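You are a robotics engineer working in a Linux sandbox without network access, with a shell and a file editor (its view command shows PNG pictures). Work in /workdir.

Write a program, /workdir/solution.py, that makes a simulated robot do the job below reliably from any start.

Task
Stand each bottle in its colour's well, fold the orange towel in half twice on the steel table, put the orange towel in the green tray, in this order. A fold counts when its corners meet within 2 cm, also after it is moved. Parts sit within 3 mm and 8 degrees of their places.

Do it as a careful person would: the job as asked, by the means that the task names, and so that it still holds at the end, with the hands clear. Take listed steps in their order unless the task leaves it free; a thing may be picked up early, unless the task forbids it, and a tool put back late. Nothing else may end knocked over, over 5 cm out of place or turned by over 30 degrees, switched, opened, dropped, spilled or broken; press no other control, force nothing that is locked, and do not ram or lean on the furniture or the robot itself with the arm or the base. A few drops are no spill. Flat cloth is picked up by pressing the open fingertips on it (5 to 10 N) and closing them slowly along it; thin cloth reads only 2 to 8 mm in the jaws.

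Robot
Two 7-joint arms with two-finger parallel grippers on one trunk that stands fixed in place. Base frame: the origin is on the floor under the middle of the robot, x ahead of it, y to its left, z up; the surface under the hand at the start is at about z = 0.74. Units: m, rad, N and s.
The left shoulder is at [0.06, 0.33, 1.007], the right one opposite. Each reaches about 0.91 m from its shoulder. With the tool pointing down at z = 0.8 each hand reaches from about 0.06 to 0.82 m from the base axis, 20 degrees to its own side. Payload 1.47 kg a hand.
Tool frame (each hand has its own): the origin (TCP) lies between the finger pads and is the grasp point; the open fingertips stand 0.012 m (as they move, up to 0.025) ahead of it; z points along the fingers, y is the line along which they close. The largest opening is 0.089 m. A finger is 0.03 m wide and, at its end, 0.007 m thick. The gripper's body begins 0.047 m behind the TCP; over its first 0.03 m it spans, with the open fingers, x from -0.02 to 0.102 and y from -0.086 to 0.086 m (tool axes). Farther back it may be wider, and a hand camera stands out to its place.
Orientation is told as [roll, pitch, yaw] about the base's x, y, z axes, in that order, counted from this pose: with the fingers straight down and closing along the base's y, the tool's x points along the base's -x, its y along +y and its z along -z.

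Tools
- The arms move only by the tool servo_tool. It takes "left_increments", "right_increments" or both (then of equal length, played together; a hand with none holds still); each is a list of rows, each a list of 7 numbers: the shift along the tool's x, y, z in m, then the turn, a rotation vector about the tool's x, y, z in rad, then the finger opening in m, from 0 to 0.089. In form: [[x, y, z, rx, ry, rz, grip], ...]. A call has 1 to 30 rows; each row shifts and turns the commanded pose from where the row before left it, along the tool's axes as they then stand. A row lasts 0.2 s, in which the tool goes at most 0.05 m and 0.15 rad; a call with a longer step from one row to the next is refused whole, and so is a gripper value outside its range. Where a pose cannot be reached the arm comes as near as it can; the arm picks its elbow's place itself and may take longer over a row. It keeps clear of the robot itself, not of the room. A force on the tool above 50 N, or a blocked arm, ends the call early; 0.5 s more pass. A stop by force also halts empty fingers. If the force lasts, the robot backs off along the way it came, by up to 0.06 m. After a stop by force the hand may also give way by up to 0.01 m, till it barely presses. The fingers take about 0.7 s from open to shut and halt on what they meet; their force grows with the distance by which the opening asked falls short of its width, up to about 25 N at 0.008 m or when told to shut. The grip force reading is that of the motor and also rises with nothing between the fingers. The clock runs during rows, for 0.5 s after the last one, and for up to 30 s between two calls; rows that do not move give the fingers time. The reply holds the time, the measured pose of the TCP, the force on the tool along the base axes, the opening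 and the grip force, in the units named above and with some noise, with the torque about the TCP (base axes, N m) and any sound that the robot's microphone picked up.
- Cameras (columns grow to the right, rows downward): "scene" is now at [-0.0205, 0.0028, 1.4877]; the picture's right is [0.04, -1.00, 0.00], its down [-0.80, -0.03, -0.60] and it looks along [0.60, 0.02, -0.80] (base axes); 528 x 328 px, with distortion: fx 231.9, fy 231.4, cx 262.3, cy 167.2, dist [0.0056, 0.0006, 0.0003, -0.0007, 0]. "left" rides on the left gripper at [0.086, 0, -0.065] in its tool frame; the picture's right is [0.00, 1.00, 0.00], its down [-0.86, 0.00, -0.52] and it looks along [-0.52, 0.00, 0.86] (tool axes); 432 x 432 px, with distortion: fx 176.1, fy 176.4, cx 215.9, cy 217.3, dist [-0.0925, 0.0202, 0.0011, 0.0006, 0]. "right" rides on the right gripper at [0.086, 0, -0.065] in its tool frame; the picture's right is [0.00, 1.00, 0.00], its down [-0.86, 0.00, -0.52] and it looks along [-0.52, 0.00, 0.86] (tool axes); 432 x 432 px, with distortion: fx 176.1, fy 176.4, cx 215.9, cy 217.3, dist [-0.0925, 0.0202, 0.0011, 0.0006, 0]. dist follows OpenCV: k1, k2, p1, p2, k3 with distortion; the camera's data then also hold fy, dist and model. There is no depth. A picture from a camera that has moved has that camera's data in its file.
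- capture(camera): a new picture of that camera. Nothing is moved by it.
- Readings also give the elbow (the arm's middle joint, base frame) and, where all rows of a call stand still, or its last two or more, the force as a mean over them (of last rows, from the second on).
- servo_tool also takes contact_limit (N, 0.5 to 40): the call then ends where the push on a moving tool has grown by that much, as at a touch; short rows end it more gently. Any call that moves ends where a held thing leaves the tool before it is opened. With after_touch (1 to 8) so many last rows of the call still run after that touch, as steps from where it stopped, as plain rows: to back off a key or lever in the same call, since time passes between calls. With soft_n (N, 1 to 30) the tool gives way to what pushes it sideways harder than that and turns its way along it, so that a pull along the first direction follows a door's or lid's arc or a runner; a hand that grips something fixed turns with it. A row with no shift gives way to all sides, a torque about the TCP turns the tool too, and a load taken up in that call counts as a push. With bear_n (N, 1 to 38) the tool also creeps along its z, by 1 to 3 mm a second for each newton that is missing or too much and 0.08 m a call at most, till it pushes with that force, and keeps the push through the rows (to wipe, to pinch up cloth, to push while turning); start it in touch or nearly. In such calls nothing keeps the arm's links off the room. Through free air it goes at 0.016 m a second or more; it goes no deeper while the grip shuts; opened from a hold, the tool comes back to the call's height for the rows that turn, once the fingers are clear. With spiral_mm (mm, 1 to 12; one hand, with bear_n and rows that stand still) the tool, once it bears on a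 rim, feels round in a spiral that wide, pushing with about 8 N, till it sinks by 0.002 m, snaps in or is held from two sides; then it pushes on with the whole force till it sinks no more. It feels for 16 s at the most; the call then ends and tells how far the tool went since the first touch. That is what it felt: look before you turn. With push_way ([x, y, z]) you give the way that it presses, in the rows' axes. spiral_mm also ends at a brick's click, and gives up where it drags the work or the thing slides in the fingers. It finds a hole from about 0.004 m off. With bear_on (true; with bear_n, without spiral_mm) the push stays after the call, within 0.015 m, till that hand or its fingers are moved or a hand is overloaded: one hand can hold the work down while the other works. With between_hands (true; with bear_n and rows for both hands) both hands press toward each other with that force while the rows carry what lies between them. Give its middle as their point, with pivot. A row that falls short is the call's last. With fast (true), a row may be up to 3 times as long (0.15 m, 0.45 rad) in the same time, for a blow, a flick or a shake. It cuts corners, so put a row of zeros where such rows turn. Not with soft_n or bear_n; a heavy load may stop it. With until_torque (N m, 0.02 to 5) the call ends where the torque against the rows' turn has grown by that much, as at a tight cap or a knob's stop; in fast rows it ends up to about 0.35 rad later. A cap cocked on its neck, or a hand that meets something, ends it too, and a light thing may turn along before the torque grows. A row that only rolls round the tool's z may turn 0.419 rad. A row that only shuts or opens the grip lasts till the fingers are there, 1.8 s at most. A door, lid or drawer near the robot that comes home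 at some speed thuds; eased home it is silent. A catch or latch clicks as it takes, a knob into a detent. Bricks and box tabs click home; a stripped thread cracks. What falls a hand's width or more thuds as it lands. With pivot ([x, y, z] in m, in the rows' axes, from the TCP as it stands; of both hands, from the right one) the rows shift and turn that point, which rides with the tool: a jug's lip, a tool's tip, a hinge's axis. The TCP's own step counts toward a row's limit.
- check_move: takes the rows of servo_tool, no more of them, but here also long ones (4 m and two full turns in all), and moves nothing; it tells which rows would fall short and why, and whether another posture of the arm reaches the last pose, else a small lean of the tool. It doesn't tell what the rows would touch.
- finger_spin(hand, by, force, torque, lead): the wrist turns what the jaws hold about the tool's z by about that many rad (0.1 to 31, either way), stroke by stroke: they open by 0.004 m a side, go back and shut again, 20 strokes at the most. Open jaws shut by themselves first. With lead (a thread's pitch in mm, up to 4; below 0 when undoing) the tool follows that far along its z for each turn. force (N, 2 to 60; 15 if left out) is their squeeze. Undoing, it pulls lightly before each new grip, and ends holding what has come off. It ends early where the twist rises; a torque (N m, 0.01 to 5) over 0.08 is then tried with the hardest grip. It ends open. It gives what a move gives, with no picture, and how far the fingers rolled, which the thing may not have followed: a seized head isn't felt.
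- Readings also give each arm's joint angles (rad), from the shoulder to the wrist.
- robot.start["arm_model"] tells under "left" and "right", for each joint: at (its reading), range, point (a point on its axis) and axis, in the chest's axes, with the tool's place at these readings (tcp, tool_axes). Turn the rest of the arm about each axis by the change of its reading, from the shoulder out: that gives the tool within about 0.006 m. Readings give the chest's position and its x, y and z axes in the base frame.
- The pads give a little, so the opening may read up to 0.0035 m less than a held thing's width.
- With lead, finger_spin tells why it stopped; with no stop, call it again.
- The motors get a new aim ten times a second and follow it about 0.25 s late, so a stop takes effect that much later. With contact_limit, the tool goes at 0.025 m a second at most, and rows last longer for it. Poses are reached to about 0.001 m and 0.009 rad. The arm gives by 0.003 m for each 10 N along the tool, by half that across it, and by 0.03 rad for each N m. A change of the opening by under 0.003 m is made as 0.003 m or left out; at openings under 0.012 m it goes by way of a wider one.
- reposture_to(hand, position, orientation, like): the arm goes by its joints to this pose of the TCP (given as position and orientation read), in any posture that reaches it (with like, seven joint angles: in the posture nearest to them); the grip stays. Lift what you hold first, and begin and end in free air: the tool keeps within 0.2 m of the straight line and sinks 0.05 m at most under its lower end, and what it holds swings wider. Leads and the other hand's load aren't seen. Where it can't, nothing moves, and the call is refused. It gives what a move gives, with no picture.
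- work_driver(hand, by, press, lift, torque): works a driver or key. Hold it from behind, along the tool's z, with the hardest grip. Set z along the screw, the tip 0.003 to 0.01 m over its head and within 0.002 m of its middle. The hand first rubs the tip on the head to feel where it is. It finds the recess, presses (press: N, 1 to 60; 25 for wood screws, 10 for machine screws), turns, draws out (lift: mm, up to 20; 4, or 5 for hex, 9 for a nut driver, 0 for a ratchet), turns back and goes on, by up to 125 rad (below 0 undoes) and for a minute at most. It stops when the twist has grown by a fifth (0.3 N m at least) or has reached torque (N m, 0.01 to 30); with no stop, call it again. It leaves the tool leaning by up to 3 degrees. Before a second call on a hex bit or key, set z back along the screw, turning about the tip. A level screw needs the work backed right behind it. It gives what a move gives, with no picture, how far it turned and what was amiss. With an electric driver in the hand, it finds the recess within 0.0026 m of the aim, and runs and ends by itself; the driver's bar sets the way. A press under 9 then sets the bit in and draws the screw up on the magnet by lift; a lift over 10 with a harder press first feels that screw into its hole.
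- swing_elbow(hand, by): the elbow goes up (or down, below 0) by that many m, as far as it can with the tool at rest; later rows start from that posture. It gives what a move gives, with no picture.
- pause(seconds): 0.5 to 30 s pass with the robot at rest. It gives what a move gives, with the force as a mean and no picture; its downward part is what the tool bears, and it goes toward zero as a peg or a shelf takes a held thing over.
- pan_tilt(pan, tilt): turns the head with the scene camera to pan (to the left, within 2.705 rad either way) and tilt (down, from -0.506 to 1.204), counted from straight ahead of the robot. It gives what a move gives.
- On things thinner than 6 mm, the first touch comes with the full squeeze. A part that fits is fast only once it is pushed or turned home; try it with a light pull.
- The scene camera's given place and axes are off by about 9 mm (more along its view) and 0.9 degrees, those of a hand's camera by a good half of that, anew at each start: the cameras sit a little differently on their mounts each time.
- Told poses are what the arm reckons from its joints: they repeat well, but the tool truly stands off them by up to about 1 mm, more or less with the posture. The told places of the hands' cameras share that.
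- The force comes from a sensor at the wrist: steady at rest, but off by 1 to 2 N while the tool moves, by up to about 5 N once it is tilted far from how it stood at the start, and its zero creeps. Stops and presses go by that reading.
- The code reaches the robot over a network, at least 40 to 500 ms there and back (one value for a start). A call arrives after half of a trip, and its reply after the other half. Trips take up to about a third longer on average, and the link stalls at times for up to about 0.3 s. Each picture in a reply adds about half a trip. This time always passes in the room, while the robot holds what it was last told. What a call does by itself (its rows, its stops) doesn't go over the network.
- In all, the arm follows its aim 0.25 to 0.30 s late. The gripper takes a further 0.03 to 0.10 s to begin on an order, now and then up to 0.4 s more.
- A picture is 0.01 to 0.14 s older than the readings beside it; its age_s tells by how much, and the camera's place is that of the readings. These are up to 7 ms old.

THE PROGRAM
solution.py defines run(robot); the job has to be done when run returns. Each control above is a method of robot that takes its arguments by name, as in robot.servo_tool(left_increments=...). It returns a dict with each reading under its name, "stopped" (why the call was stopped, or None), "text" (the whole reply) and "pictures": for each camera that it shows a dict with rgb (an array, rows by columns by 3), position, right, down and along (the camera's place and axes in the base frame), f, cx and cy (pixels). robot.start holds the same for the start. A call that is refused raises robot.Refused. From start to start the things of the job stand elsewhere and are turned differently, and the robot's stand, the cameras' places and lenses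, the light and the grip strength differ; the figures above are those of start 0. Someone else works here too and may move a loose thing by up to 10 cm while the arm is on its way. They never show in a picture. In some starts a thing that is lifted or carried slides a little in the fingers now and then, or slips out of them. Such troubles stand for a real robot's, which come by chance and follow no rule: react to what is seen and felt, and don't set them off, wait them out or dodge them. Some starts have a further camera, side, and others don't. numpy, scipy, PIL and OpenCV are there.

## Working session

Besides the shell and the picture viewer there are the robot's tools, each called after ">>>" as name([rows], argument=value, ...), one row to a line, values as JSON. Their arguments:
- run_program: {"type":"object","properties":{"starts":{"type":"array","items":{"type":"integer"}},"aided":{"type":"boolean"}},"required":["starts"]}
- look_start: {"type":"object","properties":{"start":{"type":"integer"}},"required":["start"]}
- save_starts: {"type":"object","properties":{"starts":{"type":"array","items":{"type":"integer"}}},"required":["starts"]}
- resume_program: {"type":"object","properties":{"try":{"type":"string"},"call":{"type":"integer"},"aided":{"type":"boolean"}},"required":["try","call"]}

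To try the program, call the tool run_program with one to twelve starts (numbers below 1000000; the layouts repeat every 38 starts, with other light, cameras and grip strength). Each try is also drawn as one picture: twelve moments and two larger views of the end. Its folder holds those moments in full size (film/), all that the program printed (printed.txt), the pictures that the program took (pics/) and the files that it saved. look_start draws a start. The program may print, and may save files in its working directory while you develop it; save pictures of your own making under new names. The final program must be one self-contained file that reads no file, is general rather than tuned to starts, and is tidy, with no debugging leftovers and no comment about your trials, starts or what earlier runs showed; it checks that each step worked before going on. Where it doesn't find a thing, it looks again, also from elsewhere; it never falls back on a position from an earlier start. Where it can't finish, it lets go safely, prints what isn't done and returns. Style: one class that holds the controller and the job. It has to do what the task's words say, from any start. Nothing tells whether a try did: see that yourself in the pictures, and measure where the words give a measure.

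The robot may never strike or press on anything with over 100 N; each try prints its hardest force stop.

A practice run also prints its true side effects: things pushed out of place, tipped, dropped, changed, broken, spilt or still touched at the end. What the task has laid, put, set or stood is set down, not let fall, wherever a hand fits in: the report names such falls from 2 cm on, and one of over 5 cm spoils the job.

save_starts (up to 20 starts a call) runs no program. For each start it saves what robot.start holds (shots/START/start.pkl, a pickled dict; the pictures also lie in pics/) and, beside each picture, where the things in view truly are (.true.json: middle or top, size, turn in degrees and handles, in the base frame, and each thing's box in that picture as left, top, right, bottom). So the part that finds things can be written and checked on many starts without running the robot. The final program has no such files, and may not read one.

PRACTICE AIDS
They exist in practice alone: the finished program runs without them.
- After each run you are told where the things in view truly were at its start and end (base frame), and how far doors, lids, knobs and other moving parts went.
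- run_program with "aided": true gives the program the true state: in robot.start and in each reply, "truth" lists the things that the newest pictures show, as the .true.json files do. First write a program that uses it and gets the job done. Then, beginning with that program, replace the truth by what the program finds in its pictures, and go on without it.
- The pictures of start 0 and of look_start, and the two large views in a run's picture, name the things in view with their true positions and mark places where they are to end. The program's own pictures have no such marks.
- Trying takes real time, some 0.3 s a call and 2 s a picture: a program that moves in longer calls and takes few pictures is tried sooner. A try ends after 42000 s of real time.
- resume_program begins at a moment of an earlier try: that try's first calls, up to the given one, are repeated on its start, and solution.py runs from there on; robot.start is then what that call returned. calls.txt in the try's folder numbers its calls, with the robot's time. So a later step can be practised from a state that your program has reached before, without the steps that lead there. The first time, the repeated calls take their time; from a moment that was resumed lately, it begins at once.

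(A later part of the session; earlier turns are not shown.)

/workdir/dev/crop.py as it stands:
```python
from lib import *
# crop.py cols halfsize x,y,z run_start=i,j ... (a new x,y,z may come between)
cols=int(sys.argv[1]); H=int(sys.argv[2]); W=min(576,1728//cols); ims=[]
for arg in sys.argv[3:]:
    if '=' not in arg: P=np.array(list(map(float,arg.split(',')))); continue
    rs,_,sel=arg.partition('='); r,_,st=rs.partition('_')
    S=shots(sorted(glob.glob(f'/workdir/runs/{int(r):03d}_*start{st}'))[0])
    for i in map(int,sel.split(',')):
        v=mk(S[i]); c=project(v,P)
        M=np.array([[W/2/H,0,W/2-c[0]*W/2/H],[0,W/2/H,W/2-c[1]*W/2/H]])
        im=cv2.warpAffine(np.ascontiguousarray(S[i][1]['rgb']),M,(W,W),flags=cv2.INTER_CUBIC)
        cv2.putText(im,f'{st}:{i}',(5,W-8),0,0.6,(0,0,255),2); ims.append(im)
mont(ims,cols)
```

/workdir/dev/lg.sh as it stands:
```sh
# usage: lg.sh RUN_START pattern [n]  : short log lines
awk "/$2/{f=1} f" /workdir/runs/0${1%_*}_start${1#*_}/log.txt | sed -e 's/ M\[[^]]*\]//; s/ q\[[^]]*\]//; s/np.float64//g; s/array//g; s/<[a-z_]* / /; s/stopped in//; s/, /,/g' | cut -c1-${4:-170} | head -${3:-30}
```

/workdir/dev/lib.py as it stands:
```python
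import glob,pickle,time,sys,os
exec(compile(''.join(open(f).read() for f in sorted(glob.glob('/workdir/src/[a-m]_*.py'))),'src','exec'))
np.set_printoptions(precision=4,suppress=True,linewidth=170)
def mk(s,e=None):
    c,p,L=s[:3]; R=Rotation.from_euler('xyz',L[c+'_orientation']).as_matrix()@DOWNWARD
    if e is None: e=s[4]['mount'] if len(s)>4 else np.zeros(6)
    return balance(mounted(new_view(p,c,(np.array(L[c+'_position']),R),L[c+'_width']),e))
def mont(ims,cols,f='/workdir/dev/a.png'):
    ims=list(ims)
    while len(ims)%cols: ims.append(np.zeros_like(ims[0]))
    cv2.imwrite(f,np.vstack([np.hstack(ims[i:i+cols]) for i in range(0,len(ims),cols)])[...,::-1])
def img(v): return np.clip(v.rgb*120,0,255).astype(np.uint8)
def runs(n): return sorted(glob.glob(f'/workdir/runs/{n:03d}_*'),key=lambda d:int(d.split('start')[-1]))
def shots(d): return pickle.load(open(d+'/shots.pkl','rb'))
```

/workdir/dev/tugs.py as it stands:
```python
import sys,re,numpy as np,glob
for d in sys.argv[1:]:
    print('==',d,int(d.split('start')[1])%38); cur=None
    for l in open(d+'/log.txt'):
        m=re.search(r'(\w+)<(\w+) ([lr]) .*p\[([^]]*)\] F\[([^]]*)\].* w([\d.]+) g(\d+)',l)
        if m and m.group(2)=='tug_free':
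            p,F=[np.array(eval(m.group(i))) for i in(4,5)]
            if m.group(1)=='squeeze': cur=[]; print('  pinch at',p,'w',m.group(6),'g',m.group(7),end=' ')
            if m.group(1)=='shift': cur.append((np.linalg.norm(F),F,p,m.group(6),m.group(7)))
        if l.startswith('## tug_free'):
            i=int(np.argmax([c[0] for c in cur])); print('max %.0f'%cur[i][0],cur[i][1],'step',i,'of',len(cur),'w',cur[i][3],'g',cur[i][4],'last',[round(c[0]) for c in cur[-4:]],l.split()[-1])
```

>>> run_program(starts=[544,582,620,658,556,594,632,670,559,597,635,673], aided=true)

```text
start 544: the program ran to its end; ended at 777 s after 360 calls; force stops 0; side effects: none; picture: runs/033_start544/film.png
truly, at the start (base frame, m): red care bottle middle [0.685, 0.427, 0.784], turned 37.0 degrees; yellow care bottle middle [0.518, 0.284, 0.779], turned -59.0 degrees; blue care bottle middle [0.569, 0.184, 0.774], turned -49.0 degrees; green care bottle middle [0.491, 0.136, 0.787], turned -87.0 degrees; white care bottle middle [0.703, 0.153, 0.777], turned -38.0 degrees; purple care bottle middle [0.725, 0.323, 0.782], turned 52.0 degrees; pink care bottle middle [0.617, 0.423, 0.772], turned -78.0 degrees; orange towel middle [0.602, -0.084, 0.741], its own corners [[0.438, -0.285, 0.741], [0.717, -0.31, 0.741], [0.759, 0.108, 0.741], [0.483, 0.125, 0.741]], 100% lying open; steel table top [0.79, -0.1, 0.74], turned -90.0 degrees; tray top [0.701, -0.515, 0.744], turned -105.0 degrees
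truly, at the end (base frame, m): red care bottle middle [0.788, 0.064, 0.789], turned -39.0 degrees; yellow care bottle middle [0.79, 0.009, 0.784], turned -59.0 degrees; blue care bottle middle [0.789, -0.046, 0.779], turned -94.0 degrees; green care bottle middle [0.789, -0.1, 0.792], turned -58.0 degrees; white care bottle middle [0.789, -0.156, 0.782], turned -68.0 degrees; purple care bottle middle [0.789, -0.209, 0.787], turned 83.0 degrees; pink care bottle middle [0.79, -0.266, 0.777], turned 116.0 degrees; orange towel middle [0.509, -0.127, 0.743], its own corners [[0.436, -0.33, 0.752], [0.609, -0.323, 0.741], [0.632, 0.077, 0.742], [0.451, 0.047, 0.741]], 80% lying open; steel table top [0.79, -0.1, 0.74], turned -90.0 degrees; tray top [0.701, -0.515, 0.744], turned -105.0 degrees

start 582: the program ran to its end; ended at 834 s after 388 calls; force stops 0; side effects: none; picture: runs/033_start582/film.png
truly, at the start (base frame, m): red care bottle middle [0.685, 0.427, 0.784], turned 37.0 degrees; yellow care bottle middle [0.518, 0.284, 0.779], turned -59.0 degrees; blue care bottle middle [0.569, 0.184, 0.774], turned -49.0 degrees; green care bottle middle [0.491, 0.136, 0.787], turned -87.0 degrees; white care bottle middle [0.703, 0.153, 0.777], turned -38.0 degrees; purple care bottle middle [0.725, 0.323, 0.782], turned 52.0 degrees; pink care bottle middle [0.617, 0.423, 0.772], turned -78.0 degrees; orange towel middle [0.602, -0.084, 0.741], its own corners [[0.438, -0.285, 0.741], [0.717, -0.31, 0.741], [0.759, 0.108, 0.741], [0.483, 0.125, 0.741]], 100% lying open; steel table top [0.79, -0.1, 0.74], turned -90.0 degrees; tray top [0.701, -0.515, 0.744], turned -105.0 degrees
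truly, at the end (base frame, m): red care bottle middle [0.789, 0.064, 0.789], turned -39.0 degrees; yellow care bottle middle [0.789, 0.01, 0.784], turned -60.0 degrees; blue care bottle middle [0.79, -0.046, 0.779], turned -94.0 degrees; green care bottle middle [0.789, -0.101, 0.792], turned -58.0 degrees; white care bottle middle [0.789, -0.156, 0.782], turned -68.0 degrees; purple care bottle middle [0.789, -0.21, 0.787], turned 98.0 degrees; pink care bottle middle [0.788, -0.265, 0.777], turned 24.0 degrees; orange towel middle [0.548, -0.096, 0.742], its own corners [[0.434, -0.326, 0.743], [0.701, -0.285, 0.741], [0.639, 0.132, 0.741], [0.488, 0.043, 0.741]], 85% lying open; steel table top [0.79, -0.1, 0.74], turned -90.0 degrees; tray top [0.701, -0.515, 0.744], turned -105.0 degrees

start 620: the program ran to its end; ended at 899 s after 430 calls; force stops 0; side effects: none; picture: runs/033_start620/film.png
truly, at the start (base frame, m): red care bottle middle [0.685, 0.427, 0.784], turned 37.0 degrees; yellow care bottle middle [0.518, 0.284, 0.779], turned -59.0 degrees; blue care bottle middle [0.569, 0.184, 0.774], turned -49.0 degrees; green care bottle middle [0.491, 0.136, 0.787], turned -87.0 degrees; white care bottle middle [0.703, 0.153, 0.777], turned -38.0 degrees; purple care bottle middle [0.725, 0.323, 0.782], turned 52.0 degrees; pink care bottle middle [0.617, 0.423, 0.772], turned -78.0 degrees; orange towel middle [0.602, -0.084, 0.741], its own corners [[0.438, -0.285, 0.741], [0.717, -0.31, 0.741], [0.759, 0.108, 0.741], [0.483, 0.125, 0.741]], 100% lying open; steel table top [0.79, -0.1, 0.74], turned -90.0 degrees; tray top [0.701, -0.515, 0.744], turned -105.0 degrees
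truly, at the end (base frame, m): red care bottle middle [0.789, 0.065, 0.789], turned -38.0 degrees; yellow care bottle middle [0.789, 0.01, 0.784], turned -62.0 degrees; blue care bottle middle [0.789, -0.045, 0.779], turned -94.0 degrees; green care bottle middle [0.789, -0.1, 0.792], turned -58.0 degrees; white care bottle middle [0.79, -0.155, 0.782], turned -67.0 degrees; purple care bottle middle [0.789, -0.211, 0.787], turned -81.0 degrees; pink care bottle middle [0.789, -0.265, 0.777], turned -152.0 degrees; orange towel middle [0.532, -0.129, 0.743], its own corners [[0.518, -0.336, 0.741], [0.587, -0.36, 0.741], [0.662, 0.05, 0.741], [0.534, 0.072, 0.741]], 65% lying open; steel table top [0.79, -0.1, 0.74], turned -90.0 degrees; tray top [0.701, -0.515, 0.744], turned -105.0 degrees

start 658: the program ran to its end; ended at 805 s after 418 calls; force stops 0; side effects: none; picture: runs/033_start658/film.png
truly, at the start (base frame, m): red care bottle middle [0.685, 0.427, 0.784], turned 37.0 degrees; yellow care bottle middle [0.518, 0.284, 0.779], turned -59.0 degrees; blue care bottle middle [0.569, 0.184, 0.774], turned -49.0 degrees; green care bottle middle [0.491, 0.136, 0.787], turned -87.0 degrees; white care bottle middle [0.703, 0.153, 0.777], turned -38.0 degrees; purple care bottle middle [0.725, 0.323, 0.782], turned 52.0 degrees; pink care bottle middle [0.617, 0.423, 0.772], turned -78.0 degrees; orange towel middle [0.602, -0.084, 0.741], its own corners [[0.438, -0.285, 0.741], [0.717, -0.31, 0.741], [0.759, 0.108, 0.741], [0.483, 0.125, 0.741]], 100% lying open; steel table top [0.79, -0.1, 0.74], turned -90.0 degrees; tray top [0.701, -0.515, 0.744], turned -105.0 degrees
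truly, at the end (base frame, m): red care bottle middle [0.788, 0.064, 0.789], turned -38.0 degrees; yellow care bottle middle [0.789, 0.009, 0.784], turned -59.0 degrees; blue care bottle middle [0.789, -0.046, 0.779], turned -94.0 degrees; green care bottle middle [0.789, -0.1, 0.792], turned -58.0 degrees; white care bottle middle [0.789, -0.155, 0.782], turned -67.0 degrees; purple care bottle middle [0.789, -0.21, 0.787], turned 38.0 degrees; pink care bottle middle [0.788, -0.265, 0.777], turned 176.0 degrees; orange towel middle [0.537, -0.108, 0.743], its own corners [[0.542, -0.345, 0.745], [0.648, -0.294, 0.741], [0.59, 0.12, 0.743], [0.565, 0.03, 0.741]], 60% lying open; steel table top [0.79, -0.1, 0.74], turned -90.0 degrees; tray top [0.701, -0.515, 0.744], turned -105.0 degrees

start 556: the program ran to its end; ended at 877 s after 399 calls; force stops 1, the hardest at 50 N; side effects: none; picture: runs/033_start556/film.png
truly, at the start (base frame, m): red care bottle middle [0.743, 0.35, 0.784], turned 139.0 degrees; yellow care bottle middle [0.469, 0.305, 0.779], turned -21.0 degrees; blue care bottle middle [0.479, 0.417, 0.774], turned 2.0 degrees; green care bottle middle [0.562, 0.404, 0.787], turned -63.0 degrees; white care bottle middle [0.586, 0.26, 0.777], turned 17.0 degrees; purple care bottle middle [0.429, 0.36, 0.782], turned 44.0 degrees; pink care bottle middle [0.605, 0.487, 0.772], turned 114.0 degrees; orange towel middle [0.556, 0.016, 0.741], its own corners [[0.398, -0.191, 0.741], [0.677, -0.205, 0.741], [0.707, 0.213, 0.741], [0.429, 0.23, 0.741]], 100% lying open; steel table top [0.74, 0.0, 0.74], turned -90.0 degrees; tray top [0.612, -0.422, 0.744], turned -90.0 degrees
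truly, at the end (base frame, m): red care bottle middle [0.74, 0.165, 0.789], turned 33.0 degrees; yellow care bottle middle [0.739, 0.11, 0.784], turned -81.0 degrees; blue care bottle middle [0.74, 0.055, 0.779], turned 62.0 degrees; green care bottle middle [0.74, -0.001, 0.792], turned -153.0 degrees; white care bottle middle [0.739, -0.054, 0.782], turned -28.0 degrees; purple care bottle middle [0.739, -0.111, 0.787], turned 44.0 degrees; pink care bottle middle [0.739, -0.165, 0.777], turned 25.0 degrees; orange towel middle [0.482, 0.046, 0.752], its own corners [[0.551, 0.002, 0.748], [0.541, 0.155, 0.761], [0.572, 0.173, 0.742], [0.518, 0.135, 0.741]], 33% lying open; steel table top [0.74, 0.0, 0.74], turned -90.0 degrees; tray top [0.612, -0.422, 0.744], turned -90.0 degrees; green tray middle [0.612, -0.422, 0.755], turned -90.0 degrees

start 594: the program ran to its end; ended at 741 s after 370 calls; force stops 0; side effects: none; picture: runs/033_start594/film.png
truly, at the start (base frame, m): red care bottle middle [0.743, 0.35, 0.784], turned 139.0 degrees; yellow care bottle middle [0.469, 0.305, 0.779], turned -21.0 degrees; blue care bottle middle [0.479, 0.417, 0.774], turned 2.0 degrees; green care bottle middle [0.562, 0.404, 0.787], turned -63.0 degrees; white care bottle middle [0.586, 0.26, 0.777], turned 17.0 degrees; purple care bottle middle [0.429, 0.36, 0.782], turned 44.0 degrees; pink care bottle middle [0.605, 0.487, 0.772], turned 114.0 degrees; orange towel middle [0.556, 0.016, 0.741], its own corners [[0.398, -0.191, 0.741], [0.677, -0.205, 0.741], [0.707, 0.213, 0.741], [0.429, 0.23, 0.741]], 100% lying open; steel table top [0.74, 0.0, 0.74], turned -90.0 degrees; tray top [0.612, -0.422, 0.744], turned -90.0 degrees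; green tray middle [0.612, -0.422, 0.755], turned -90.0 degrees; leaflet middle [0.946, -0.007, 0.873], turned -74.0 degrees
truly, at the end (base frame, m): red care bottle middle [0.739, 0.165, 0.789], turned 34.0 degrees; yellow care bottle middle [0.74, 0.11, 0.784], turned -81.0 degrees; blue care bottle middle [0.739, 0.054, 0.779], turned 77.0 degrees; green care bottle middle [0.739, 0.001, 0.792], turned -153.0 degrees; white care bottle middle [0.739, -0.054, 0.782], turned -28.0 degrees; purple care bottle middle [0.739, -0.11, 0.787], turned -16.0 degrees; pink care bottle middle [0.738, -0.166, 0.777], turned 27.0 degrees; orange towel middle [0.61, -0.033, 0.744], its own corners [[0.433, -0.218, 0.748], [0.677, -0.191, 0.741], [0.681, 0.203, 0.741], [0.613, -0.05, 0.741]], 47% lying open; steel table top [0.74, 0.0, 0.74], turned -90.0 degrees; tray top [0.612, -0.422, 0.744], turned -90.0 degrees; green tray middle [0.612, -0.422, 0.755], turned -90.0 degrees

start 632: the program ran to its end; ended at 671 s after 320 calls; force stops 0; side effects: none; picture: runs/033_start632/film.png
truly, at the start (base frame, m): red care bottle middle [0.743, 0.35, 0.784], turned 139.0 degrees; yellow care bottle middle [0.468, 0.305, 0.779], turned -21.0 degrees; blue care bottle middle [0.479, 0.417, 0.774], turned 2.0 degrees; green care bottle middle [0.562, 0.404, 0.787], turned -63.0 degrees; white care bottle middle [0.585, 0.261, 0.777], turned 17.0 degrees; purple care bottle middle [0.429, 0.36, 0.782], turned 44.0 degrees; pink care bottle middle [0.605, 0.487, 0.772], turned 114.0 degrees; orange towel middle [0.556, 0.016, 0.741], its own corners [[0.398, -0.191, 0.741], [0.677, -0.205, 0.741], [0.707, 0.213, 0.741], [0.429, 0.23, 0.741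]], 100% lying open; steel table top [0.74, 0.0, 0.74], turned -90.0 degrees; tray top [0.612, -0.422, 0.744], turned -90.0 degrees; green tray middle [0.612, -0.422, 0.755], turned -90.0 degrees
truly, at the end (base frame, m): red care bottle middle [0.74, 0.166, 0.789], turned 34.0 degrees; yellow care bottle middle [0.739, 0.111, 0.784], turned -81.0 degrees; blue care bottle middle [0.74, 0.056, 0.779], turned 77.0 degrees; green care bottle middle [0.738, 0.0, 0.792], turned -152.0 degrees; white care bottle middle [0.74, -0.055, 0.782], turned -29.0 degrees; purple care bottle middle [0.739, -0.109, 0.787], turned -16.0 degrees; pink care bottle middle [0.739, -0.165, 0.777], turned 24.0 degrees; orange towel middle [0.608, -0.423, 0.75], its own corners [[0.514, -0.351, 0.755], [0.51, -0.356, 0.747], [0.505, -0.366, 0.745], [0.511, -0.373, 0.745]], 28% lying open; steel table top [0.74, 0.0, 0.74], turned -90.0 degrees; tray top [0.612, -0.422, 0.744], turned -90.0 degrees; green tray middle [0.612, -0.422, 0.755], turned -90.0 degrees

start 670: the program ran to its end; ended at 872 s after 382 calls; force stops 0; side effects: none; picture: runs/033_start670/film.png
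truly, at the start (base frame, m): red care bottle middle [0.743, 0.35, 0.784], turned 139.0 degrees; yellow care bottle middle [0.469, 0.305, 0.779], turned -21.0 degrees; blue care bottle middle [0.479, 0.417, 0.774], turned 2.0 degrees; green care bottle middle [0.562, 0.404, 0.787], turned -63.0 degrees; white care bottle middle [0.586, 0.26, 0.777], turned 17.0 degrees; purple care bottle middle [0.429, 0.36, 0.782], turned 44.0 degrees; pink care bottle middle [0.605, 0.487, 0.772], turned 114.0 degrees; orange towel middle [0.556, 0.016, 0.741], its own corners [[0.398, -0.191, 0.741], [0.677, -0.205, 0.741], [0.707, 0.213, 0.741], [0.429, 0.23, 0.741]], 100% lying open; steel table top [0.74, 0.0, 0.74], turned -90.0 degrees; tray top [0.612, -0.422, 0.744], turned -90.0 degrees
truly, at the end (base frame, m): red care bottle middle [0.74, 0.165, 0.789], turned 38.0 degrees; yellow care bottle middle [0.74, 0.11, 0.784], turned -81.0 degrees; blue care bottle middle [0.739, 0.054, 0.779], turned 77.0 degrees; green care bottle middle [0.74, 0.0, 0.792], turned -155.0 degrees; white care bottle middle [0.74, -0.056, 0.782], turned -28.0 degrees; purple care bottle middle [0.739, -0.111, 0.787], turned -16.0 degrees; pink care bottle middle [0.739, -0.165, 0.777], turned 26.0 degrees; orange towel middle [0.56, 0.102, 0.754], its own corners [[0.561, 0.039, 0.741], [0.664, -0.023, 0.741], [0.544, 0.229, 0.742], [0.45, 0.146, 0.741]], 35% lying open; steel table top [0.74, 0.0, 0.74], turned -90.0 degrees; tray top [0.612, -0.422, 0.744], turned -90.0 degrees; green tray middle [0.612, -0.422, 0.755], turned -90.0 degrees

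start 559: the program ran to its end; ended at 679 s after 315 calls; force stops 0; side effects: none; picture: runs/033_start559/film.png
truly, at the start (base frame, m): red care bottle middle [0.703, 0.218, 0.784], turned -55.0 degrees; yellow care bottle middle [0.451, 0.405, 0.779], turned 15.0 degrees; blue care bottle middle [0.438, 0.275, 0.774], turned 81.0 degrees; green care bottle middle [0.491, 0.297, 0.787], turned -90.0 degrees; white care bottle middle [0.513, 0.364, 0.777], turned 171.0 degrees; purple care bottle middle [0.583, 0.441, 0.782], turned 49.0 degrees; pink care bottle middle [0.452, 0.211, 0.772], turned 20.0 degrees; orange towel middle [0.556, -0.052, 0.741], its own corners [[0.398, -0.258, 0.741], [0.678, -0.273, 0.741], [0.702, 0.14, 0.75], [0.429, 0.163, 0.741]], 100% lying open; steel table top [0.74, -0.05, 0.74], turned -90.0 degrees; tray top [0.629, -0.445, 0.744], turned -113.0 degrees
truly, at the end (base frame, m): red care bottle middle [0.739, 0.115, 0.789], turned -117.0 degrees; yellow care bottle middle [0.74, 0.059, 0.784], turned -75.0 degrees; blue care bottle middle [0.739, 0.005, 0.779], turned 27.0 degrees; green care bottle middle [0.739, -0.05, 0.792], turned -150.0 degrees; white care bottle middle [0.738, -0.105, 0.782], turned -82.0 degrees; purple care bottle middle [0.739, -0.16, 0.787], turned 34.0 degrees; pink care bottle middle [0.739, -0.214, 0.777], turned -59.0 degrees; orange towel middle [0.596, -0.107, 0.747], its own corners [[0.454, -0.265, 0.753], [0.671, -0.247, 0.741], [0.654, 0.111, 0.741], [0.66, -0.13, 0.741]], 45% lying open; steel table top [0.74, -0.05, 0.74], turned -90.0 degrees; tray top [0.629, -0.445, 0.744], turned -113.0 degrees; green tray middle [0.629, -0.445, 0.755], turned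 -113.0 degrees

start 597: the program ran to its end; ended at 761 s after 356 calls; force stops 0; side effects: none; picture: runs/033_start597/film.png
truly, at the start (base frame, m): red care bottle middle [0.703, 0.218, 0.784], turned -55.0 degrees; yellow care bottle middle [0.451, 0.405, 0.779], turned 15.0 degrees; blue care bottle middle [0.438, 0.275, 0.774], turned 81.0 degrees; green care bottle middle [0.491, 0.297, 0.787], turned -90.0 degrees; white care bottle middle [0.513, 0.364, 0.777], turned 171.0 degrees; purple care bottle middle [0.583, 0.441, 0.782], turned 49.0 degrees; pink care bottle middle [0.452, 0.211, 0.772], turned 20.0 degrees; orange towel middle [0.556, -0.052, 0.741], its own corners [[0.398, -0.258, 0.741], [0.678, -0.273, 0.741], [0.702, 0.14, 0.75], [0.429, 0.163, 0.741]], 100% lying open; steel table top [0.74, -0.05, 0.74], turned -90.0 degrees; tray top [0.629, -0.445, 0.744], turned -113.0 degrees
truly, at the end (base frame, m): red care bottle middle [0.74, 0.115, 0.789], turned -115.0 degrees; yellow care bottle middle [0.739, 0.059, 0.784], turned -75.0 degrees; blue care bottle middle [0.739, 0.006, 0.779], turned 22.0 degrees; green care bottle middle [0.739, -0.051, 0.792], turned -149.0 degrees; white care bottle middle [0.738, -0.105, 0.782], turned -91.0 degrees; purple care bottle middle [0.74, -0.16, 0.787], turned 34.0 degrees; pink care bottle middle [0.738, -0.215, 0.777], turned -59.0 degrees; orange towel middle [0.584, -0.101, 0.747], its own corners [[0.391, -0.237, 0.741], [0.648, -0.241, 0.741], [0.657, 0.108, 0.746], [0.657, -0.135, 0.741]], 46% lying open; steel table top [0.74, -0.05, 0.74], turned -90.0 degrees; tray top [0.629, -0.445, 0.744], turned -113.0 degrees; green tray middle [0.629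, -0.445, 0.755], turned -113.0 degrees

start 635: the program ran to its end; ended at 684 s after 336 calls; force stops 0; side effects: none; picture: runs/033_start635/film.png
truly, at the start (base frame, m): red care bottle middle [0.702, 0.218, 0.784], turned -55.0 degrees; yellow care bottle middle [0.451, 0.406, 0.779], turned 15.0 degrees; blue care bottle middle [0.438, 0.275, 0.774], turned 81.0 degrees; green care bottle middle [0.491, 0.297, 0.787], turned -90.0 degrees; white care bottle middle [0.513, 0.365, 0.777], turned 171.0 degrees; purple care bottle middle [0.583, 0.441, 0.782], turned 49.0 degrees; pink care bottle middle [0.452, 0.211, 0.772], turned 20.0 degrees; orange towel middle [0.556, -0.051, 0.741], its own corners [[0.398, -0.258, 0.741], [0.678, -0.273, 0.741], [0.702, 0.14, 0.75], [0.429, 0.163, 0.741]], 100% lying open; steel table top [0.74, -0.05, 0.74], turned -90.0 degrees; tray top [0.63, -0.445, 0.744], turned -113.0 degrees; green tray middle [0.63, -0.445, 0.755], turned -113.0 degrees
truly, at the end (base frame, m): red care bottle middle [0.74, 0.115, 0.789], turned -115.0 degrees; yellow care bottle middle [0.74, 0.061, 0.784], turned -75.0 degrees; blue care bottle middle [0.739, 0.006, 0.779], turned 25.0 degrees; green care bottle middle [0.74, -0.05, 0.792], turned -149.0 degrees; white care bottle middle [0.74, -0.105, 0.782], turned -84.0 degrees; purple care bottle middle [0.739, -0.16, 0.787], turned 38.0 degrees; pink care bottle middle [0.74, -0.214, 0.777], turned -55.0 degrees; orange towel middle [0.604, -0.086, 0.745], its own corners [[0.439, -0.263, 0.741], [0.642, -0.239, 0.741], [0.681, 0.133, 0.741], [0.549, -0.106, 0.741]], 45% lying open; steel table top [0.74, -0.05, 0.74], turned -90.0 degrees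; tray top [0.63, -0.445, 0.744], turned -113.0 degrees; green tray middle [0.63, -0.445, 0.755], turned -113.0 degrees

start 673: the program ran to its end; ended at 666 s after 357 calls; force stops 0; side effects: none; picture: runs/033_start673/film.png
truly, at the start (base frame, m): red care bottle middle [0.702, 0.218, 0.784], turned -55.0 degrees; yellow care bottle middle [0.451, 0.406, 0.779], turned 15.0 degrees; blue care bottle middle [0.438, 0.275, 0.774], turned 81.0 degrees; green care bottle middle [0.491, 0.297, 0.787], turned -90.0 degrees; white care bottle middle [0.513, 0.365, 0.777], turned 171.0 degrees; purple care bottle middle [0.583, 0.441, 0.782], turned 49.0 degrees; pink care bottle middle [0.452, 0.211, 0.772], turned 20.0 degrees; orange towel middle [0.556, -0.051, 0.741], its own corners [[0.398, -0.258, 0.741], [0.678, -0.273, 0.741], [0.702, 0.14, 0.75], [0.429, 0.163, 0.741]], 100% lying open; steel table top [0.74, -0.05, 0.74], turned -90.0 degrees; tray top [0.63, -0.445, 0.744], turned -113.0 degrees; green tray middle [0.63, -0.445, 0.755], turned -113.0 degrees
truly, at the end (base frame, m): red care bottle middle [0.739, 0.114, 0.789], turned -115.0 degrees; yellow care bottle middle [0.739, 0.059, 0.784], turned -75.0 degrees; blue care bottle middle [0.739, 0.005, 0.779], turned 22.0 degrees; green care bottle middle [0.739, -0.051, 0.792], turned -150.0 degrees; white care bottle middle [0.739, -0.106, 0.782], turned -84.0 degrees; purple care bottle middle [0.739, -0.16, 0.787], turned 34.0 degrees; pink care bottle middle [0.74, -0.216, 0.777], turned -55.0 degrees; orange towel middle [0.606, -0.104, 0.746], its own corners [[0.408, -0.252, 0.741], [0.66, -0.26, 0.741], [0.659, 0.119, 0.741], [0.665, -0.099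, 0.741]], 46% lying open; steel table top [0.74, -0.05, 0.74], turned -90.0 degrees; tray top [0.63, -0.445, 0.744], turned -113.0 degrees; green tray middle [0.63, -0.445, 0.755], turned -113.0 degrees
```

```bash
cd /workdir; sed -i "s/=='tug_free'/=='tug'/; s/'## tug_free'/'## tug '/" dev/tugs.py; for s in 544 582 620 658 556 594 632 670 559 597 635 673; do python3 dev/tugs.py runs/033_start$s | cut -c1-150; grep -hE "RES towel|Stopped|EXC" runs/033_start$s/log.txt | cut -c8-110; done
```

```text
== runs/033_start544 12
  pinch at [0.7211 0.0625 0.7685] w 0.0048 g 0   pinch at [0.7216 0.062  0.7691] w 0.0026 g 22   pinch at [0.7214 0.0618 0.7693] w 0.0026 g 22 max 22 
towel pic 4 [0.281  0.4124] 0.969 [-1, -11, -47, 0] [1, -9, -45, 1]
towel pic 37 [0.2801 0.4114] 0.974 [-1, -13, -35, -10] [1, -9, -32, -4]
towel pic 38 [0.2526 0.4158] 1.017 [-44, -4, -22, -15] [-43, 0, -20, -23]
towel pic 39 [0.2387 0.4133] 0.99 [-74, -18, -12, -18] [-142, -19, -8, -25]
towel pic 40 [0.2209 0.4175] 0.989 [-77, -20, -63, -7] [-147, -21, -93, -47]
towel pic 41 [0.2175 0.4157] 0.988 [-82, -17, -69, -16] [-116, -18, -96, -41]
towel pic 42 [0.2217 0.4184] 0.98 [-86, -20, -80, -6] [-107, -19, -97, -43]
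ped, since the towel does not lie neatly folded. Not done: folding the towel; putting the towel in the 
== runs/033_start582 12
  pinch at [0.7031 0.0672 0.7696] w 0.0021 g 22   pinch at [0.703  0.0669 0.7701] w 0.0023 g 17   pinch at [0.7033 0.0671 0.77  ] w 0.0023 g 16 max 21
towel pic 4 [0.2714 0.3978] 0.966 [-9, -24, -63, -14] [0, -7, -49, 1]
towel pic 43 [0.2785 0.4101] 0.973 [-3, -11, -39, -10] [0, -7, -38, -4]
towel pic 44 [0.2448 0.417 ] 1.008 [-16, -4, -40, -11] [-15, 2, -32, -43]
towel pic 45 [0.2346 0.414 ] 0.969 [-25, -1, -85, -3] [-20, 2, -90, -51]
towel pic 46 [0.2342 0.415 ] 0.982 [-13, -5, -85, 0] [-11, 2, -111, -41]
towel pic 47 [0.2348 0.4148] 0.991 [-11, -5, -78, -2] [-9, 1, -79, -50]
towel pic 48 [0.2322 0.4125] 0.996 [-12, -6, -79, -10] [-10, 2, -105, -47]
ped, since the towel does not lie neatly folded. Not done: folding the towel; putting the towel in the 
== runs/033_start620 12
  pinch at [0.7215 0.0728 0.7662] w 0.0048 g 0   pinch at [0.7216 0.0726 0.7665] w 0.0024 g 28 max 21 [21.  -3.3  3.2] step 0 of 5 w 0.0024 g 28 last 
towel pic 4 [0.2766 0.4066] 0.972 [-3, -17, -47, -8] [0, -9, -39, 0]
towel pic 52 [0.2771 0.4088] 0.977 [-3, -15, -39, -9] [0, -9, -33, -2]
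towel pic 53 [0.2373 0.4158] 1.013 [-12, -6, -62, -9] [-9, 0, -105, -11]
towel pic 54 [0.2186 0.4143] 1.0 [-72, -7, -63, -1] [-83, 1, -106, -7]
towel pic 55 [0.1993 0.4165] 1.009 [-94, -3, -65, -15] [-170, 0, -105, -16]
towel pic 56 [0.1859 0.4158] 1.006 [-130, -9, -64, -6] [-209, -2, -108, -16]
towel pic 57 [0.1743 0.4136] 0.997 [-114, -10, -101, -12] [-207, -3, -150, -12]
ped, since the towel does not lie neatly folded. Not done: folding the towel; putting the towel in the 
== runs/033_start658 12
  pinch at [0.7068 0.0613 0.7718] w 0.0025 g 28 max 20 [19.1  3.8 -1.2] step 7 of 9 w 0.0071 g 28 last [18, 18, 20, 1] False)
  pinch at [0.7016 0.0579 0.7677] w 0.0025 g 28 max 21 [20.7 -2.  -3.9] step 6 of 8 w 0.0040 g 28 last [18, 21, 21, 0] True)
towel pic 4 [0.2721 0.4081] 0.948 [-2, -12, -68, -9] [1, -5, -66, -3]
towel pic 37 [0.2721 0.4077] 0.948 [-2, -12, -67, -10] [1, -5, -66, -3]
towel pic 38 [0.238  0.4136] 0.996 [-40, -8, -42, -14] [-38, -2, -33, -41]
towel pic 39 [0.2129 0.4155] 0.987 [-68, -6, -84, 2] [-101, 0, -85, -45]
towel pic 40 [0.1897 0.4117] 0.975 [-88, -8, -114, -3] [-118, -1, -157, -46]
towel pic 41 [0.1883 0.4137] 1.0 [-63, -9, -126, 4] [-101, -1, -158, -43]
towel pic 42 [0.1596 0.439 ] 0.916 [-98, -8, -164, -10] [-162, -2, -187, -44]
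towel pic 44 [0.1589 0.4385] 0.918 [-98, -10, -164, -10] [-162, -2, -187, -44]
towel pic 46 [0.1595 0.4392] 0.915 [-99, -10, -164, -8] [-162, -2, -187, -44]
towel pic 48 [0.1596 0.4383] 0.916 [-102, -8, -164, -8] [-162, -2, -187, -44]
towel pic 50 [0.1588 0.4391] 0.919 [-102, -8, -164, -8] [-162, -2, -187, -44]
towel pic 52 [0.1597 0.4384] 0.916 [-98, -8, -164, -10] [-162, -2, -187, -44]
towel pic 54 [0.1592 0.4389] 0.917 [-100, -8, -164, -8] [-162, -2, -187, -44]
ped, since the towel does not lie neatly folded. Not done: folding the towel; putting the towel in the 
== runs/033_start556 24
  pinch at [0.6613 0.1547 0.7668] w 0.0023 g 5   pinch at [0.6607 0.1549 0.7667] w 0.0020 g 28 max 38 [37.   4.  -7.8] step 8 of 12 w 0.0052 g 28 last
  pinch at [0.6572 0.1519 0.7661] w 0.0023 g 28 max 21 [20.2  0.4 -5.6] step 9 of 14 w 0.0079 g 28 last [9, 13, 18, 1] False)
  pinch at [0.6555 0.1508 0.766 ] w 0.0020 g 28 max 39 [ 37.2   2.5 -10.4] step 12 of 14 w 0.0036 g 28 last [32, 37, 39, 2] True)
towel pic 4 [0.276 0.402] 0.937 [-3, -30, -64, -5] [0, -28, -56, 2]
towel pic 35 [0.2748 0.4031] 0.938 [-1, -30, -62, -7] [0, -28, -54, 2]
towel pic 36 [0.2399 0.4152] 0.998 [-28, -10, -46, -8] [-24, -5, -71, -12]
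towel pic 37 [0.215  0.4125] 0.943 [-45, -5, -120, -18] [-41, 0, -145, -15]
towel pic 38 [0.1829 0.4136] 0.984 [-91, -11, -126, 6] [-128, -6, -205, -10]
towel pic 39 [0.1874 0.4116] 0.956 [-91, -6, -144, -4] [-132, -3, -212, -17]
towel pic 40 [0.1517 0.4113] 0.9 [-129, -11, -179, 14] [-137, -6, -214, -18]
towel pic 44 [0.1598 0.2345] 0.912 [-106, -216, -143, -216] [-127, -384, -214, -283]
ped, since the towel does not lie neatly folded. Not done: folding the towel; putting the towel in the 
== runs/033_start594 24
  pinch at [0.6452 0.1629 0.7674] w 0.0021 g 21   pinch at [0.6448 0.1633 0.7672] w 0.0021 g 21   pinch at [0.6448 0.163  0.7669] w 0.0021 g 20 max 24
  pinch at [0.641  0.1619 0.7666] w 0.0021 g 21   pinch at [0.6412 0.1619 0.7665] w 0.0023 g 5   pinch at [0.6412 0.162  0.7666] w 0.0021 g 21 max 29 
  pinch at [0.6474 0.1621 0.7683] w 0.0023 g 21   pinch at [0.6488 0.162  0.7686] w 0.0023 g 21   pinch at [0.6484 0.1618 0.7684] w 0.0023 g 21 max 29
  pinch at [0.642  0.162  0.7669] w 0.0023 g 21   pinch at [0.6421 0.1619 0.7668] w 0.0023 g 21   pinch at [0.6421 0.162  0.7667] w 0.0032 g 3 max 29 
  pinch at [0.6436 0.1623 0.7677] w 0.0023 g 21   pinch at [0.6436 0.1624 0.7678] w 0.0023 g 21   pinch at [0.6436 0.1624 0.768 ] w 0.0023 g 21 max 28
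towel pic 4 [0.2408 0.3831] 0.943 [-11, -73, -74, -30] [0, -52, -90, -15]
towel pic 35 [0.247  0.3994] 0.947 [-5, -61, -71, -9] [0, -52, -90, -4]
towel pic 36 [0.1512 0.4042] 0.826 [-39, -42, -252, 62] [-35, -26, -18, -174]
ped, since the towel does not lie neatly folded. Not done: folding the towel; putting the towel in the 
== runs/033_start632 24
  pinch at [0.6522 0.1234 0.7667] w 0.0024 g 28 max 41 [ 37.3  11.9 -11.1] step 15 of 17 w 0.0046 g 28 last [35, 38, 41, 1] True)
towel pic 4 [0.2739 0.4057] 0.946 [-6, -52, -21, -7] [0, -54, -10, 1]
towel pic 35 [0.2759 0.4069] 0.943 [-4, -52, -20, -5] [0, -54, -10, 1]
towel pic 36 [0.2727 0.4153] 0.998 [-14, -6, -8, -6] [-11, 1, -5, -4]
towel pic 39 [0.1368 0.4161] 1.003 [-146, 0, -146, -4] [-274, 0, -274, -1]
towel pic 43 [0.1405 0.2096] 0.987 [-140, -216, -144, -208] [-271, -415, -274, -412]
== runs/033_start670 24
  pinch at [0.6619 0.1619 0.7717] w 0.0053 g 6   pinch at [0.6619 0.1619 0.7717] w 0.0053 g 6   pinch at [0.6619 0.1619 0.7717] w 0.0053 g 6 max 15 [1
  pinch at [0.6585 0.1617 0.7684] w 0.0040 g 5   pinch at [0.6589 0.1614 0.7689] w 0.0033 g 28 max 31 [31.1 -0.1 -3.7] step 5 of 9 w 0.0056 g 28 last 
  pinch at [0.6527 0.1618 0.7659] w 0.0023 g 28 max 37 [ 35.8   0.1 -10.7] step 15 of 17 w 0.0026 g 28 last [25, 33, 37, 0] True)
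towel pic 4 [0.2543 0.3887] 0.929 [-5, -18, -103, -41] [1, -11, -99, -31]
towel pic 35 [0.2558 0.3937] 0.925 [-1, -18, -106, -28] [1, -11, -100, -24]
towel pic 36 [0.2384 0.413 ] 0.994 [-38, -14, -42, -12] [-36, -5, -34, -43]
towel pic 37 [0.2218 0.4139] 1.006 [-64, -8, -43, -18] [-84, -2, -34, -50]
towel pic 38 [0.2023 0.4143] 0.979 [-109, -6, -83, -8] [-109, -3, -107, -54]
towel pic 39 [0.1988 0.4124] 0.977 [-89, -10, -108, -19] [-105, -3, -113, -52]
towel pic 40 [0.308  0.1344] 0.909 [41, -325, -54, -262] [-160, -141, -155, -266]
ped, since the towel does not lie neatly folded. Not done: folding the towel; putting the towel in the 
== runs/033_start559 27
  pinch at [0.6671 0.0815 0.7674] w 0.0039 g 0   pinch at [0.6671 0.0815 0.7674] w 0.0020 g 24 max 40 [39.2 -6.2 -3.9] step 5 of 9 w 0.0067 g 28 last 
  pinch at [0.664  0.0802 0.7704] w 0.0039 g 4   pinch at [0.664  0.0802 0.7704] w 0.0039 g 4   pinch at [0.664  0.0802 0.7704] w 0.0039 g 4 max 22 [2
  pinch at [0.6649 0.0822 0.7737] w 0.0020 g 28 max 17 [16.6 -2.5  2.6] step 1 of 5 w 0.0059 g 28 last [17, 15, 16, 1] False)
  pinch at [0.6617 0.0821 0.7716] w 0.0045 g 4   pinch at [0.6617 0.0821 0.7716] w 0.0045 g 4   pinch at [0.6617 0.0821 0.7716] w 0.0045 g 4 max 13 [1
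  pinch at [0.6662 0.0812 0.7679] w 0.0039 g 4   pinch at [0.6662 0.0812 0.7679] w 0.0039 g 2   pinch at [0.6662 0.0812 0.7679] w 0.0039 g 3 max 34 [3
towel pic 4 [0.2702 0.4028] 0.942 [-4, -19, -74, -4] [0, -20, -73, 2]
towel pic 35 [0.2712 0.4034] 0.941 [-1, -17, -74, -4] [0, -20, -73, 2]
towel pic 36 [0.1951 0.3492] 0.729 [-54, -82, -226, -9] [-62, -62, -39, -174]
ped, since the towel does not lie neatly folded. Not done: folding the towel; putting the towel in the 
== runs/033_start597 27
  pinch at [0.6502 0.0755 0.7667] w 0.0016 g 28 max 14 [13.8 -2.4  0.9] step 1 of 7 w 0.0020 g 28 last [9, 10, 12, 0] False)
  pinch at [0.6495 0.0756 0.7667] w 0.0020 g 28 max 41 [39.9 -6.1 -7.4] step 7 of 15 w 0.0048 g 28 last [22, 26, 30, 0] False)
  pinch at [0.6512 0.0746 0.7668] w 0.0024 g 28 max 41 [40.2 -3.7 -9.2] step 12 of 18 w 0.0052 g 28 last [24, 27, 31, 1] False)
  pinch at [0.6504 0.0741 0.7674] w 0.0048 g 3   pinch at [0.6504 0.0741 0.7674] w 0.0048 g 3   pinch at [0.6504 0.0741 0.7674] w 0.0048 g 3 max 45 [ 
  pinch at [0.6481 0.0755 0.7669] w 0.0024 g 28 max 31 [30.2  1.7 -6.3] step 11 of 13 w 0.0056 g 28 last [24, 28, 31, 0] False)
towel pic 4 [0.2627 0.4021] 0.945 [-8, -32, -54, -8] [1, -40, -63, 2]
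towel pic 35 [0.2661 0.4075] 0.944 [-3, -30, -49, -5] [1, -40, -63, 2]
towel pic 36 [0.1557 0.3831] 0.84 [-26, -95, -221, 13] [-23, -71, -37, -135]
ped, since the towel does not lie neatly folded. Not done: folding the towel; putting the towel in the 
== runs/033_start635 27
  pinch at [0.6557 0.0626 0.7719] w 0.0020 g 28 max 15 [14.5  0.1  1.5] step 3 of 8 w 0.0052 g 28 last [14, 14, 14, 0] False)
  pinch at [0.6521 0.0648 0.7684] w 0.0049 g 5   pinch at [0.6521 0.0648 0.7684] w 0.0049 g 5   pinch at [0.6521 0.0648 0.7684] w 0.0049 g 5 max 11 [1
  pinch at [0.6601 0.0608 0.7715] w 0.0041 g 28 max 20 [19.3 -4.9 -0.6] step 3 of 5 w 0.0107 g 28 last [14, 16, 20, 0] False)
  pinch at [0.6635 0.0628 0.7702] w 0.0043 g 1   pinch at [0.6647 0.0629 0.7706] w 0.0029 g 28 max 26 [25.9 -3.  -1.7] step 5 of 9 w 0.0067 g 28 last 
  pinch at [0.6525 0.0641 0.769 ] w 0.0049 g 3   pinch at [0.6525 0.0641 0.769 ] w 0.0049 g 3   pinch at [0.6525 0.0641 0.769 ] w 0.0049 g 3 max 9 [5.
towel pic 4 [0.2462 0.3973] 0.958 [-9, -48, -82, -9] [1, -61, -76, 2]
towel pic 35 [0.2494 0.3996] 0.959 [-5, -44, -79, -7] [1, -61, -76, 2]
towel pic 36 [0.2154 0.3556] 0.723 [-18, -84, -210, 10] [-13, -58, -10, -220]
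towel pic 37 [0.153  0.4152] 0.786 [-79, -89, -223, 28] [-76, -46, -7, -228]
ped, since the towel does not lie neatly folded. Not done: folding the towel; putting the towel in the 
== runs/033_start673 27
  pinch at [0.6541 0.0878 0.7689] w 0.0021 g 28 max 35 [ 32.5 -12.9  -5.7] step 8 of 10 w 0.0065 g 28 last [33, 35, 35, 0] False)
  pinch at [0.6585 0.0903 0.7687] w 0.0023 g 28 max 44 [ 40.1 -12.9 -11.5] step 18 of 20 w 0.0068 g 28 last [41, 43, 44, 1] False)
  pinch at [0.656  0.0901 0.7722] w 0.0023 g 28 max 33 [ 30.4 -10.   -7.5] step 11 of 13 w 0.0039 g 28 last [26, 29, 33, 0] False)
  pinch at [0.6505 0.0911 0.7665] w 0.0029 g 28 max 42 [40.2 -6.1 -9.2] step 9 of 19 w 0.0057 g 28 last [16, 20, 23, 1] False)
  pinch at [0.6506 0.0901 0.7673] w 0.0023 g 28 max 42 [ 39.2  -6.8 -11.9] step 19 of 23 w 0.0065 g 28 last [42, 19, 25, 1] False)
towel pic 4 [0.2619 0.413 ] 0.944 [0, -8, -64, 2] [1, -21, -98, -1]
towel pic 35 [0.2585 0.4061] 0.942 [-3, -14, -67, -6] [1, -21, -98, -1]
towel pic 36 [0.1504 0.3827] 0.872 [-32, -76, -207, 20] [-28, -41, -62, -121]
ped, since the towel does not lie neatly folded. Not done: folding the towel; putting the towel in the 
```

```bash
cd /workdir/dev; python3 crop.py 4 0.26 0.58,-0.1,0.74 33_544=37,38,39,40 33_620=52,53,54,55 33_582=43,44,45,46; sh lg.sh 33_620 'pic52' 60 150 | grep -v -e outline | cut -c1-150
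```

```text
305 pic52 right look_from<find_patch
## RES towel pic 52 [0.2771 0.4088] 0.977 [-3,-15,-39,-9] [0,-9,-33,-2]
306 594 travel r rep p[0.3196,-0.5796,1.0301] F[-0.1,-0.8,-0.1] w0.0888 g0  
307 598 travel l rep p[0.5299,0.103,0.955] F[-0.6,0.4,-0.7] w0.0439 g0  
308 600 travel r rep p[0.4766,-0.236,0.955] F[-0.2,-0.9,-0.2] w0.0888 g0  
309 603 spread_towel l  p[0.5297,0.1015,0.9548] F[-0.4,0.4,-0.8] w0.0468 g0  
309 603 spread_towel r  p[0.4765,-0.2352,0.9551] F[-0.1,-0.9,-0.1] w0.0473 g0  
310 605 pinch l  p[0.5303,0.102,0.7671] F[-0.2,0.5,-0.7] w0.0468 g0  
310 605 pinch r  p[0.4766,-0.2352,0.7663] F[-0.2,-0.7,-0.1] w0.0473 g0  
311 606 pinch l {'bear_n': 7} p[0.5319,0.1012,0.7643] F[-0.8,1.5,6.8] w0.0475 g2  
311 606 pinch r {'bear_n': 7} p[0.4777,-0.2353,0.7649] F[-1.3,-1.1,7.7] w0.0475 g1  
312 618 pinch l {'bear_n': 7} p[0.5325,0.1003,0.7659] F[-0.4,0.4,7.0] w0.0024 g10  
312 618 pinch r {'bear_n': 7} p[0.4777,-0.2347,0.7665] F[-1.5,-1.4,7.8] w0.0029 g6  
313 621 squeeze l  p[0.5324,0.1003,0.7663] F[-0.2,0.5,-0.3] w0.0024 g27  
313 621 squeeze r  p[0.4777,-0.2348,0.7669] F[-0.3,-0.7,0.5] w0.0024 g27  
314 624 shift l  p[0.5329,0.1014,1.0362] F[-0.2,0.3,-1.1] w0.0024 g28  
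314 624 shift r  p[0.4761,-0.2351,1.039] F[-0.3,-0.7,-0.5] w0.0024 g28  
315 627 hang_and_lay l  p[0.7462,0.0523,1.0424] F[-0.4,0.6,-1.0] w0.0024 g28  
315 627 hang_and_lay r  p[0.7465,-0.2863,1.0418] F[-0.1,-0.4,-0.4] w0.0024 g28  
316 628 hang_and_lay l  p[0.7455,0.0553,1.0421] F[0.1,-0.2,-0.9] w0.0024 g28  
316 628 hang_and_lay r  p[0.7456,-0.2904,1.0419] F[-0.1,0.2,-0.3] w0.0024 g28  
317 630 hang_and_lay l  p[0.7455,0.0576,1.0415] F[-0.2,-2.3,-0.8] w0.0024 g28  
317 630 hang_and_lay r  p[0.7453,-0.292,1.0424] F[-0.2,2.2,-0.3] w0.0024 g28  
318 634 hang_and_lay l  p[0.5002,0.0583,0.7816] F[0.0,-3.1,-0.7] w0.0024 g27  
318 634 hang_and_lay r  p[0.4985,-0.2934,0.7804] F[0.0,3.3,-0.1] w0.0024 g28  
319 635 shift l  p[0.5005,0.0581,0.7688] F[-0.4,-3.8,-0.6] w0.0024 g28  
319 635 shift r  p[0.4989,-0.2935,0.7683] F[-0.2,3.9,1.2] w0.0024 g28  
320 637 spread_towel l {'bear_n': 3} p[0.5007,0.0575,0.7666] F[-1.2,-3.4,3.9] w0.0024 g28  
320 637 spread_towel r {'bear_n': 3} p[0.4994,-0.2935,0.7672] F[-0.5,3.7,2.1] w0.0024 g28  
321 639 spread_towel l {'bear_n': 3} p[0.4701,0.06,0.7639] F[0.0,0.5,-0.6] w0.0595 g0  
321 639 spread_towel r {'bear_n': 3} p[0.4687,-0.2952,0.7662] F[-0.1,-0.5,-0.3] w0.0600 g0  
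322 640 shift l  p[0.4697,0.0601,0.8845] F[-0.3,0.3,-0.8] w0.0595 g0  
322 640 shift r  p[0.4684,-0.2952,0.8862] F[-0.2,-0.5,-0.4] w0.0600 g0  
## spread_towel RES
323 642 travel l  p[0.4706,0.0603,0.955] F[0.0,0.3,-0.6] w0.0595 g0  
324 644 travel l rep p[0.3194,0.5802,1.0302] F[-0.1,0.6,-0.7] w0.0595 g0  
325 645 travel r  p[0.4687,-0.2953,0.9559] F[-0.2,-0.6,-0.1] w0.0600 g0  
326 649 travel r rep p[0.4099,-0.0981,1.05] F[-0.3,-0.7,-0.4] w0.0600 g0  
327 650 look_from r  p[0.4111,-0.0982,1.05] F[-0.1,-0.8,-0.3] w0.0888 g0  
328 pic53 right look_from<find_patch
   T towel [[0.45,-0.32,0.741],[0.721,-0.314,0.741],[0.706,0.106,0.741],[0.533,0.08,0.741]] dmax 497
## RES towel pic 53 [0.2373 0.4158] 1.013 [-12,-6,-62,-9] [-9,0,-105,-11]
329 653 travel r rep p[0.3198,-0.5802,1.0303] F[0.0,-0.8,-0.3] w0.0888 g0  
330 656 travel l rep p[0.5207,0.0568,0.9546] F[-0.5,0.1,-0.8] w0.0595 g0  
331 658 travel r rep p[0.4918,-0.2834,0.9553] F[-0.2,-0.9,-0.2] w0.0888 g0  
332 661 spread_towel l  p[0.5207,0.0576,0.9549] F[0.0,0.5,-0.7] w0.0464 g0  
332 661 spread_towel r  p[0.4928,-0.2822,0.9555] F[-0.1,-0.8,0.0] w0.0473 g0  
333 663 pinch l  p[0.5211,0.0583,0.7671] F[-0.4,0.5,-0.5] w0.0464 g0  
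333 663 pinch r  p[0.4929,-0.2832,0.7663] F[-0.3,-0.8,0.0] w0.0473 g0  
334 665 pinch l {'bear_n': 7} p[0.5223,0.0576,0.7647] F[-1.7,0.8,7.2] w0.0473 g1  
334 665 pinch r {'bear_n': 7} p[0.4943,-0.2825,0.7649] F[-0.1,-0.6,6.2] w0.0473 g1  
335 669 pinch l {'bear_n': 7} p[0.5228,0.057,0.7669] F[-1.1,0.6,7.1] w0.0060 g16  
335 669 pinch r {'bear_n': 7} p[0.4952,-0.2822,0.7682] F[-0.7,0.8,7.7] w0.0029 g28  
336 676 squeeze l  p[0.5229,0.0569,0.7675] F[-0.2,0.5,0.0] w0.0060 g15  
336 676 squeeze r  p[0.4957,-0.2816,0.7706] F[-0.2,-0.7,0.8] w0.0024 g12  
337 678 squeeze l  p[0.5229,0.0569,0.7675] F[-0.3,0.3,0.1] w0.0060 g16  
337 678 squeeze r  p[0.4956,-0.2815,0.7709] F[-0.3,-0.6,0.9] w0.0024 g28  
338 680 squeeze l  p[0.5229,0.0569,0.7675] F[-0.3,0.4,0.0] w0.0060 g16  Traceback (most recent call last):
  File "/workdir/dev/crop.py", line 3, in <module>
    cols=int(sys.argv[1]); H=int(sys.argv[2]); W=min(576,1728//cols); ims=[]
                             ~~~^^^^^^^^^^^^^
ValueError: invalid literal for int() with base 10: '0.26'
```

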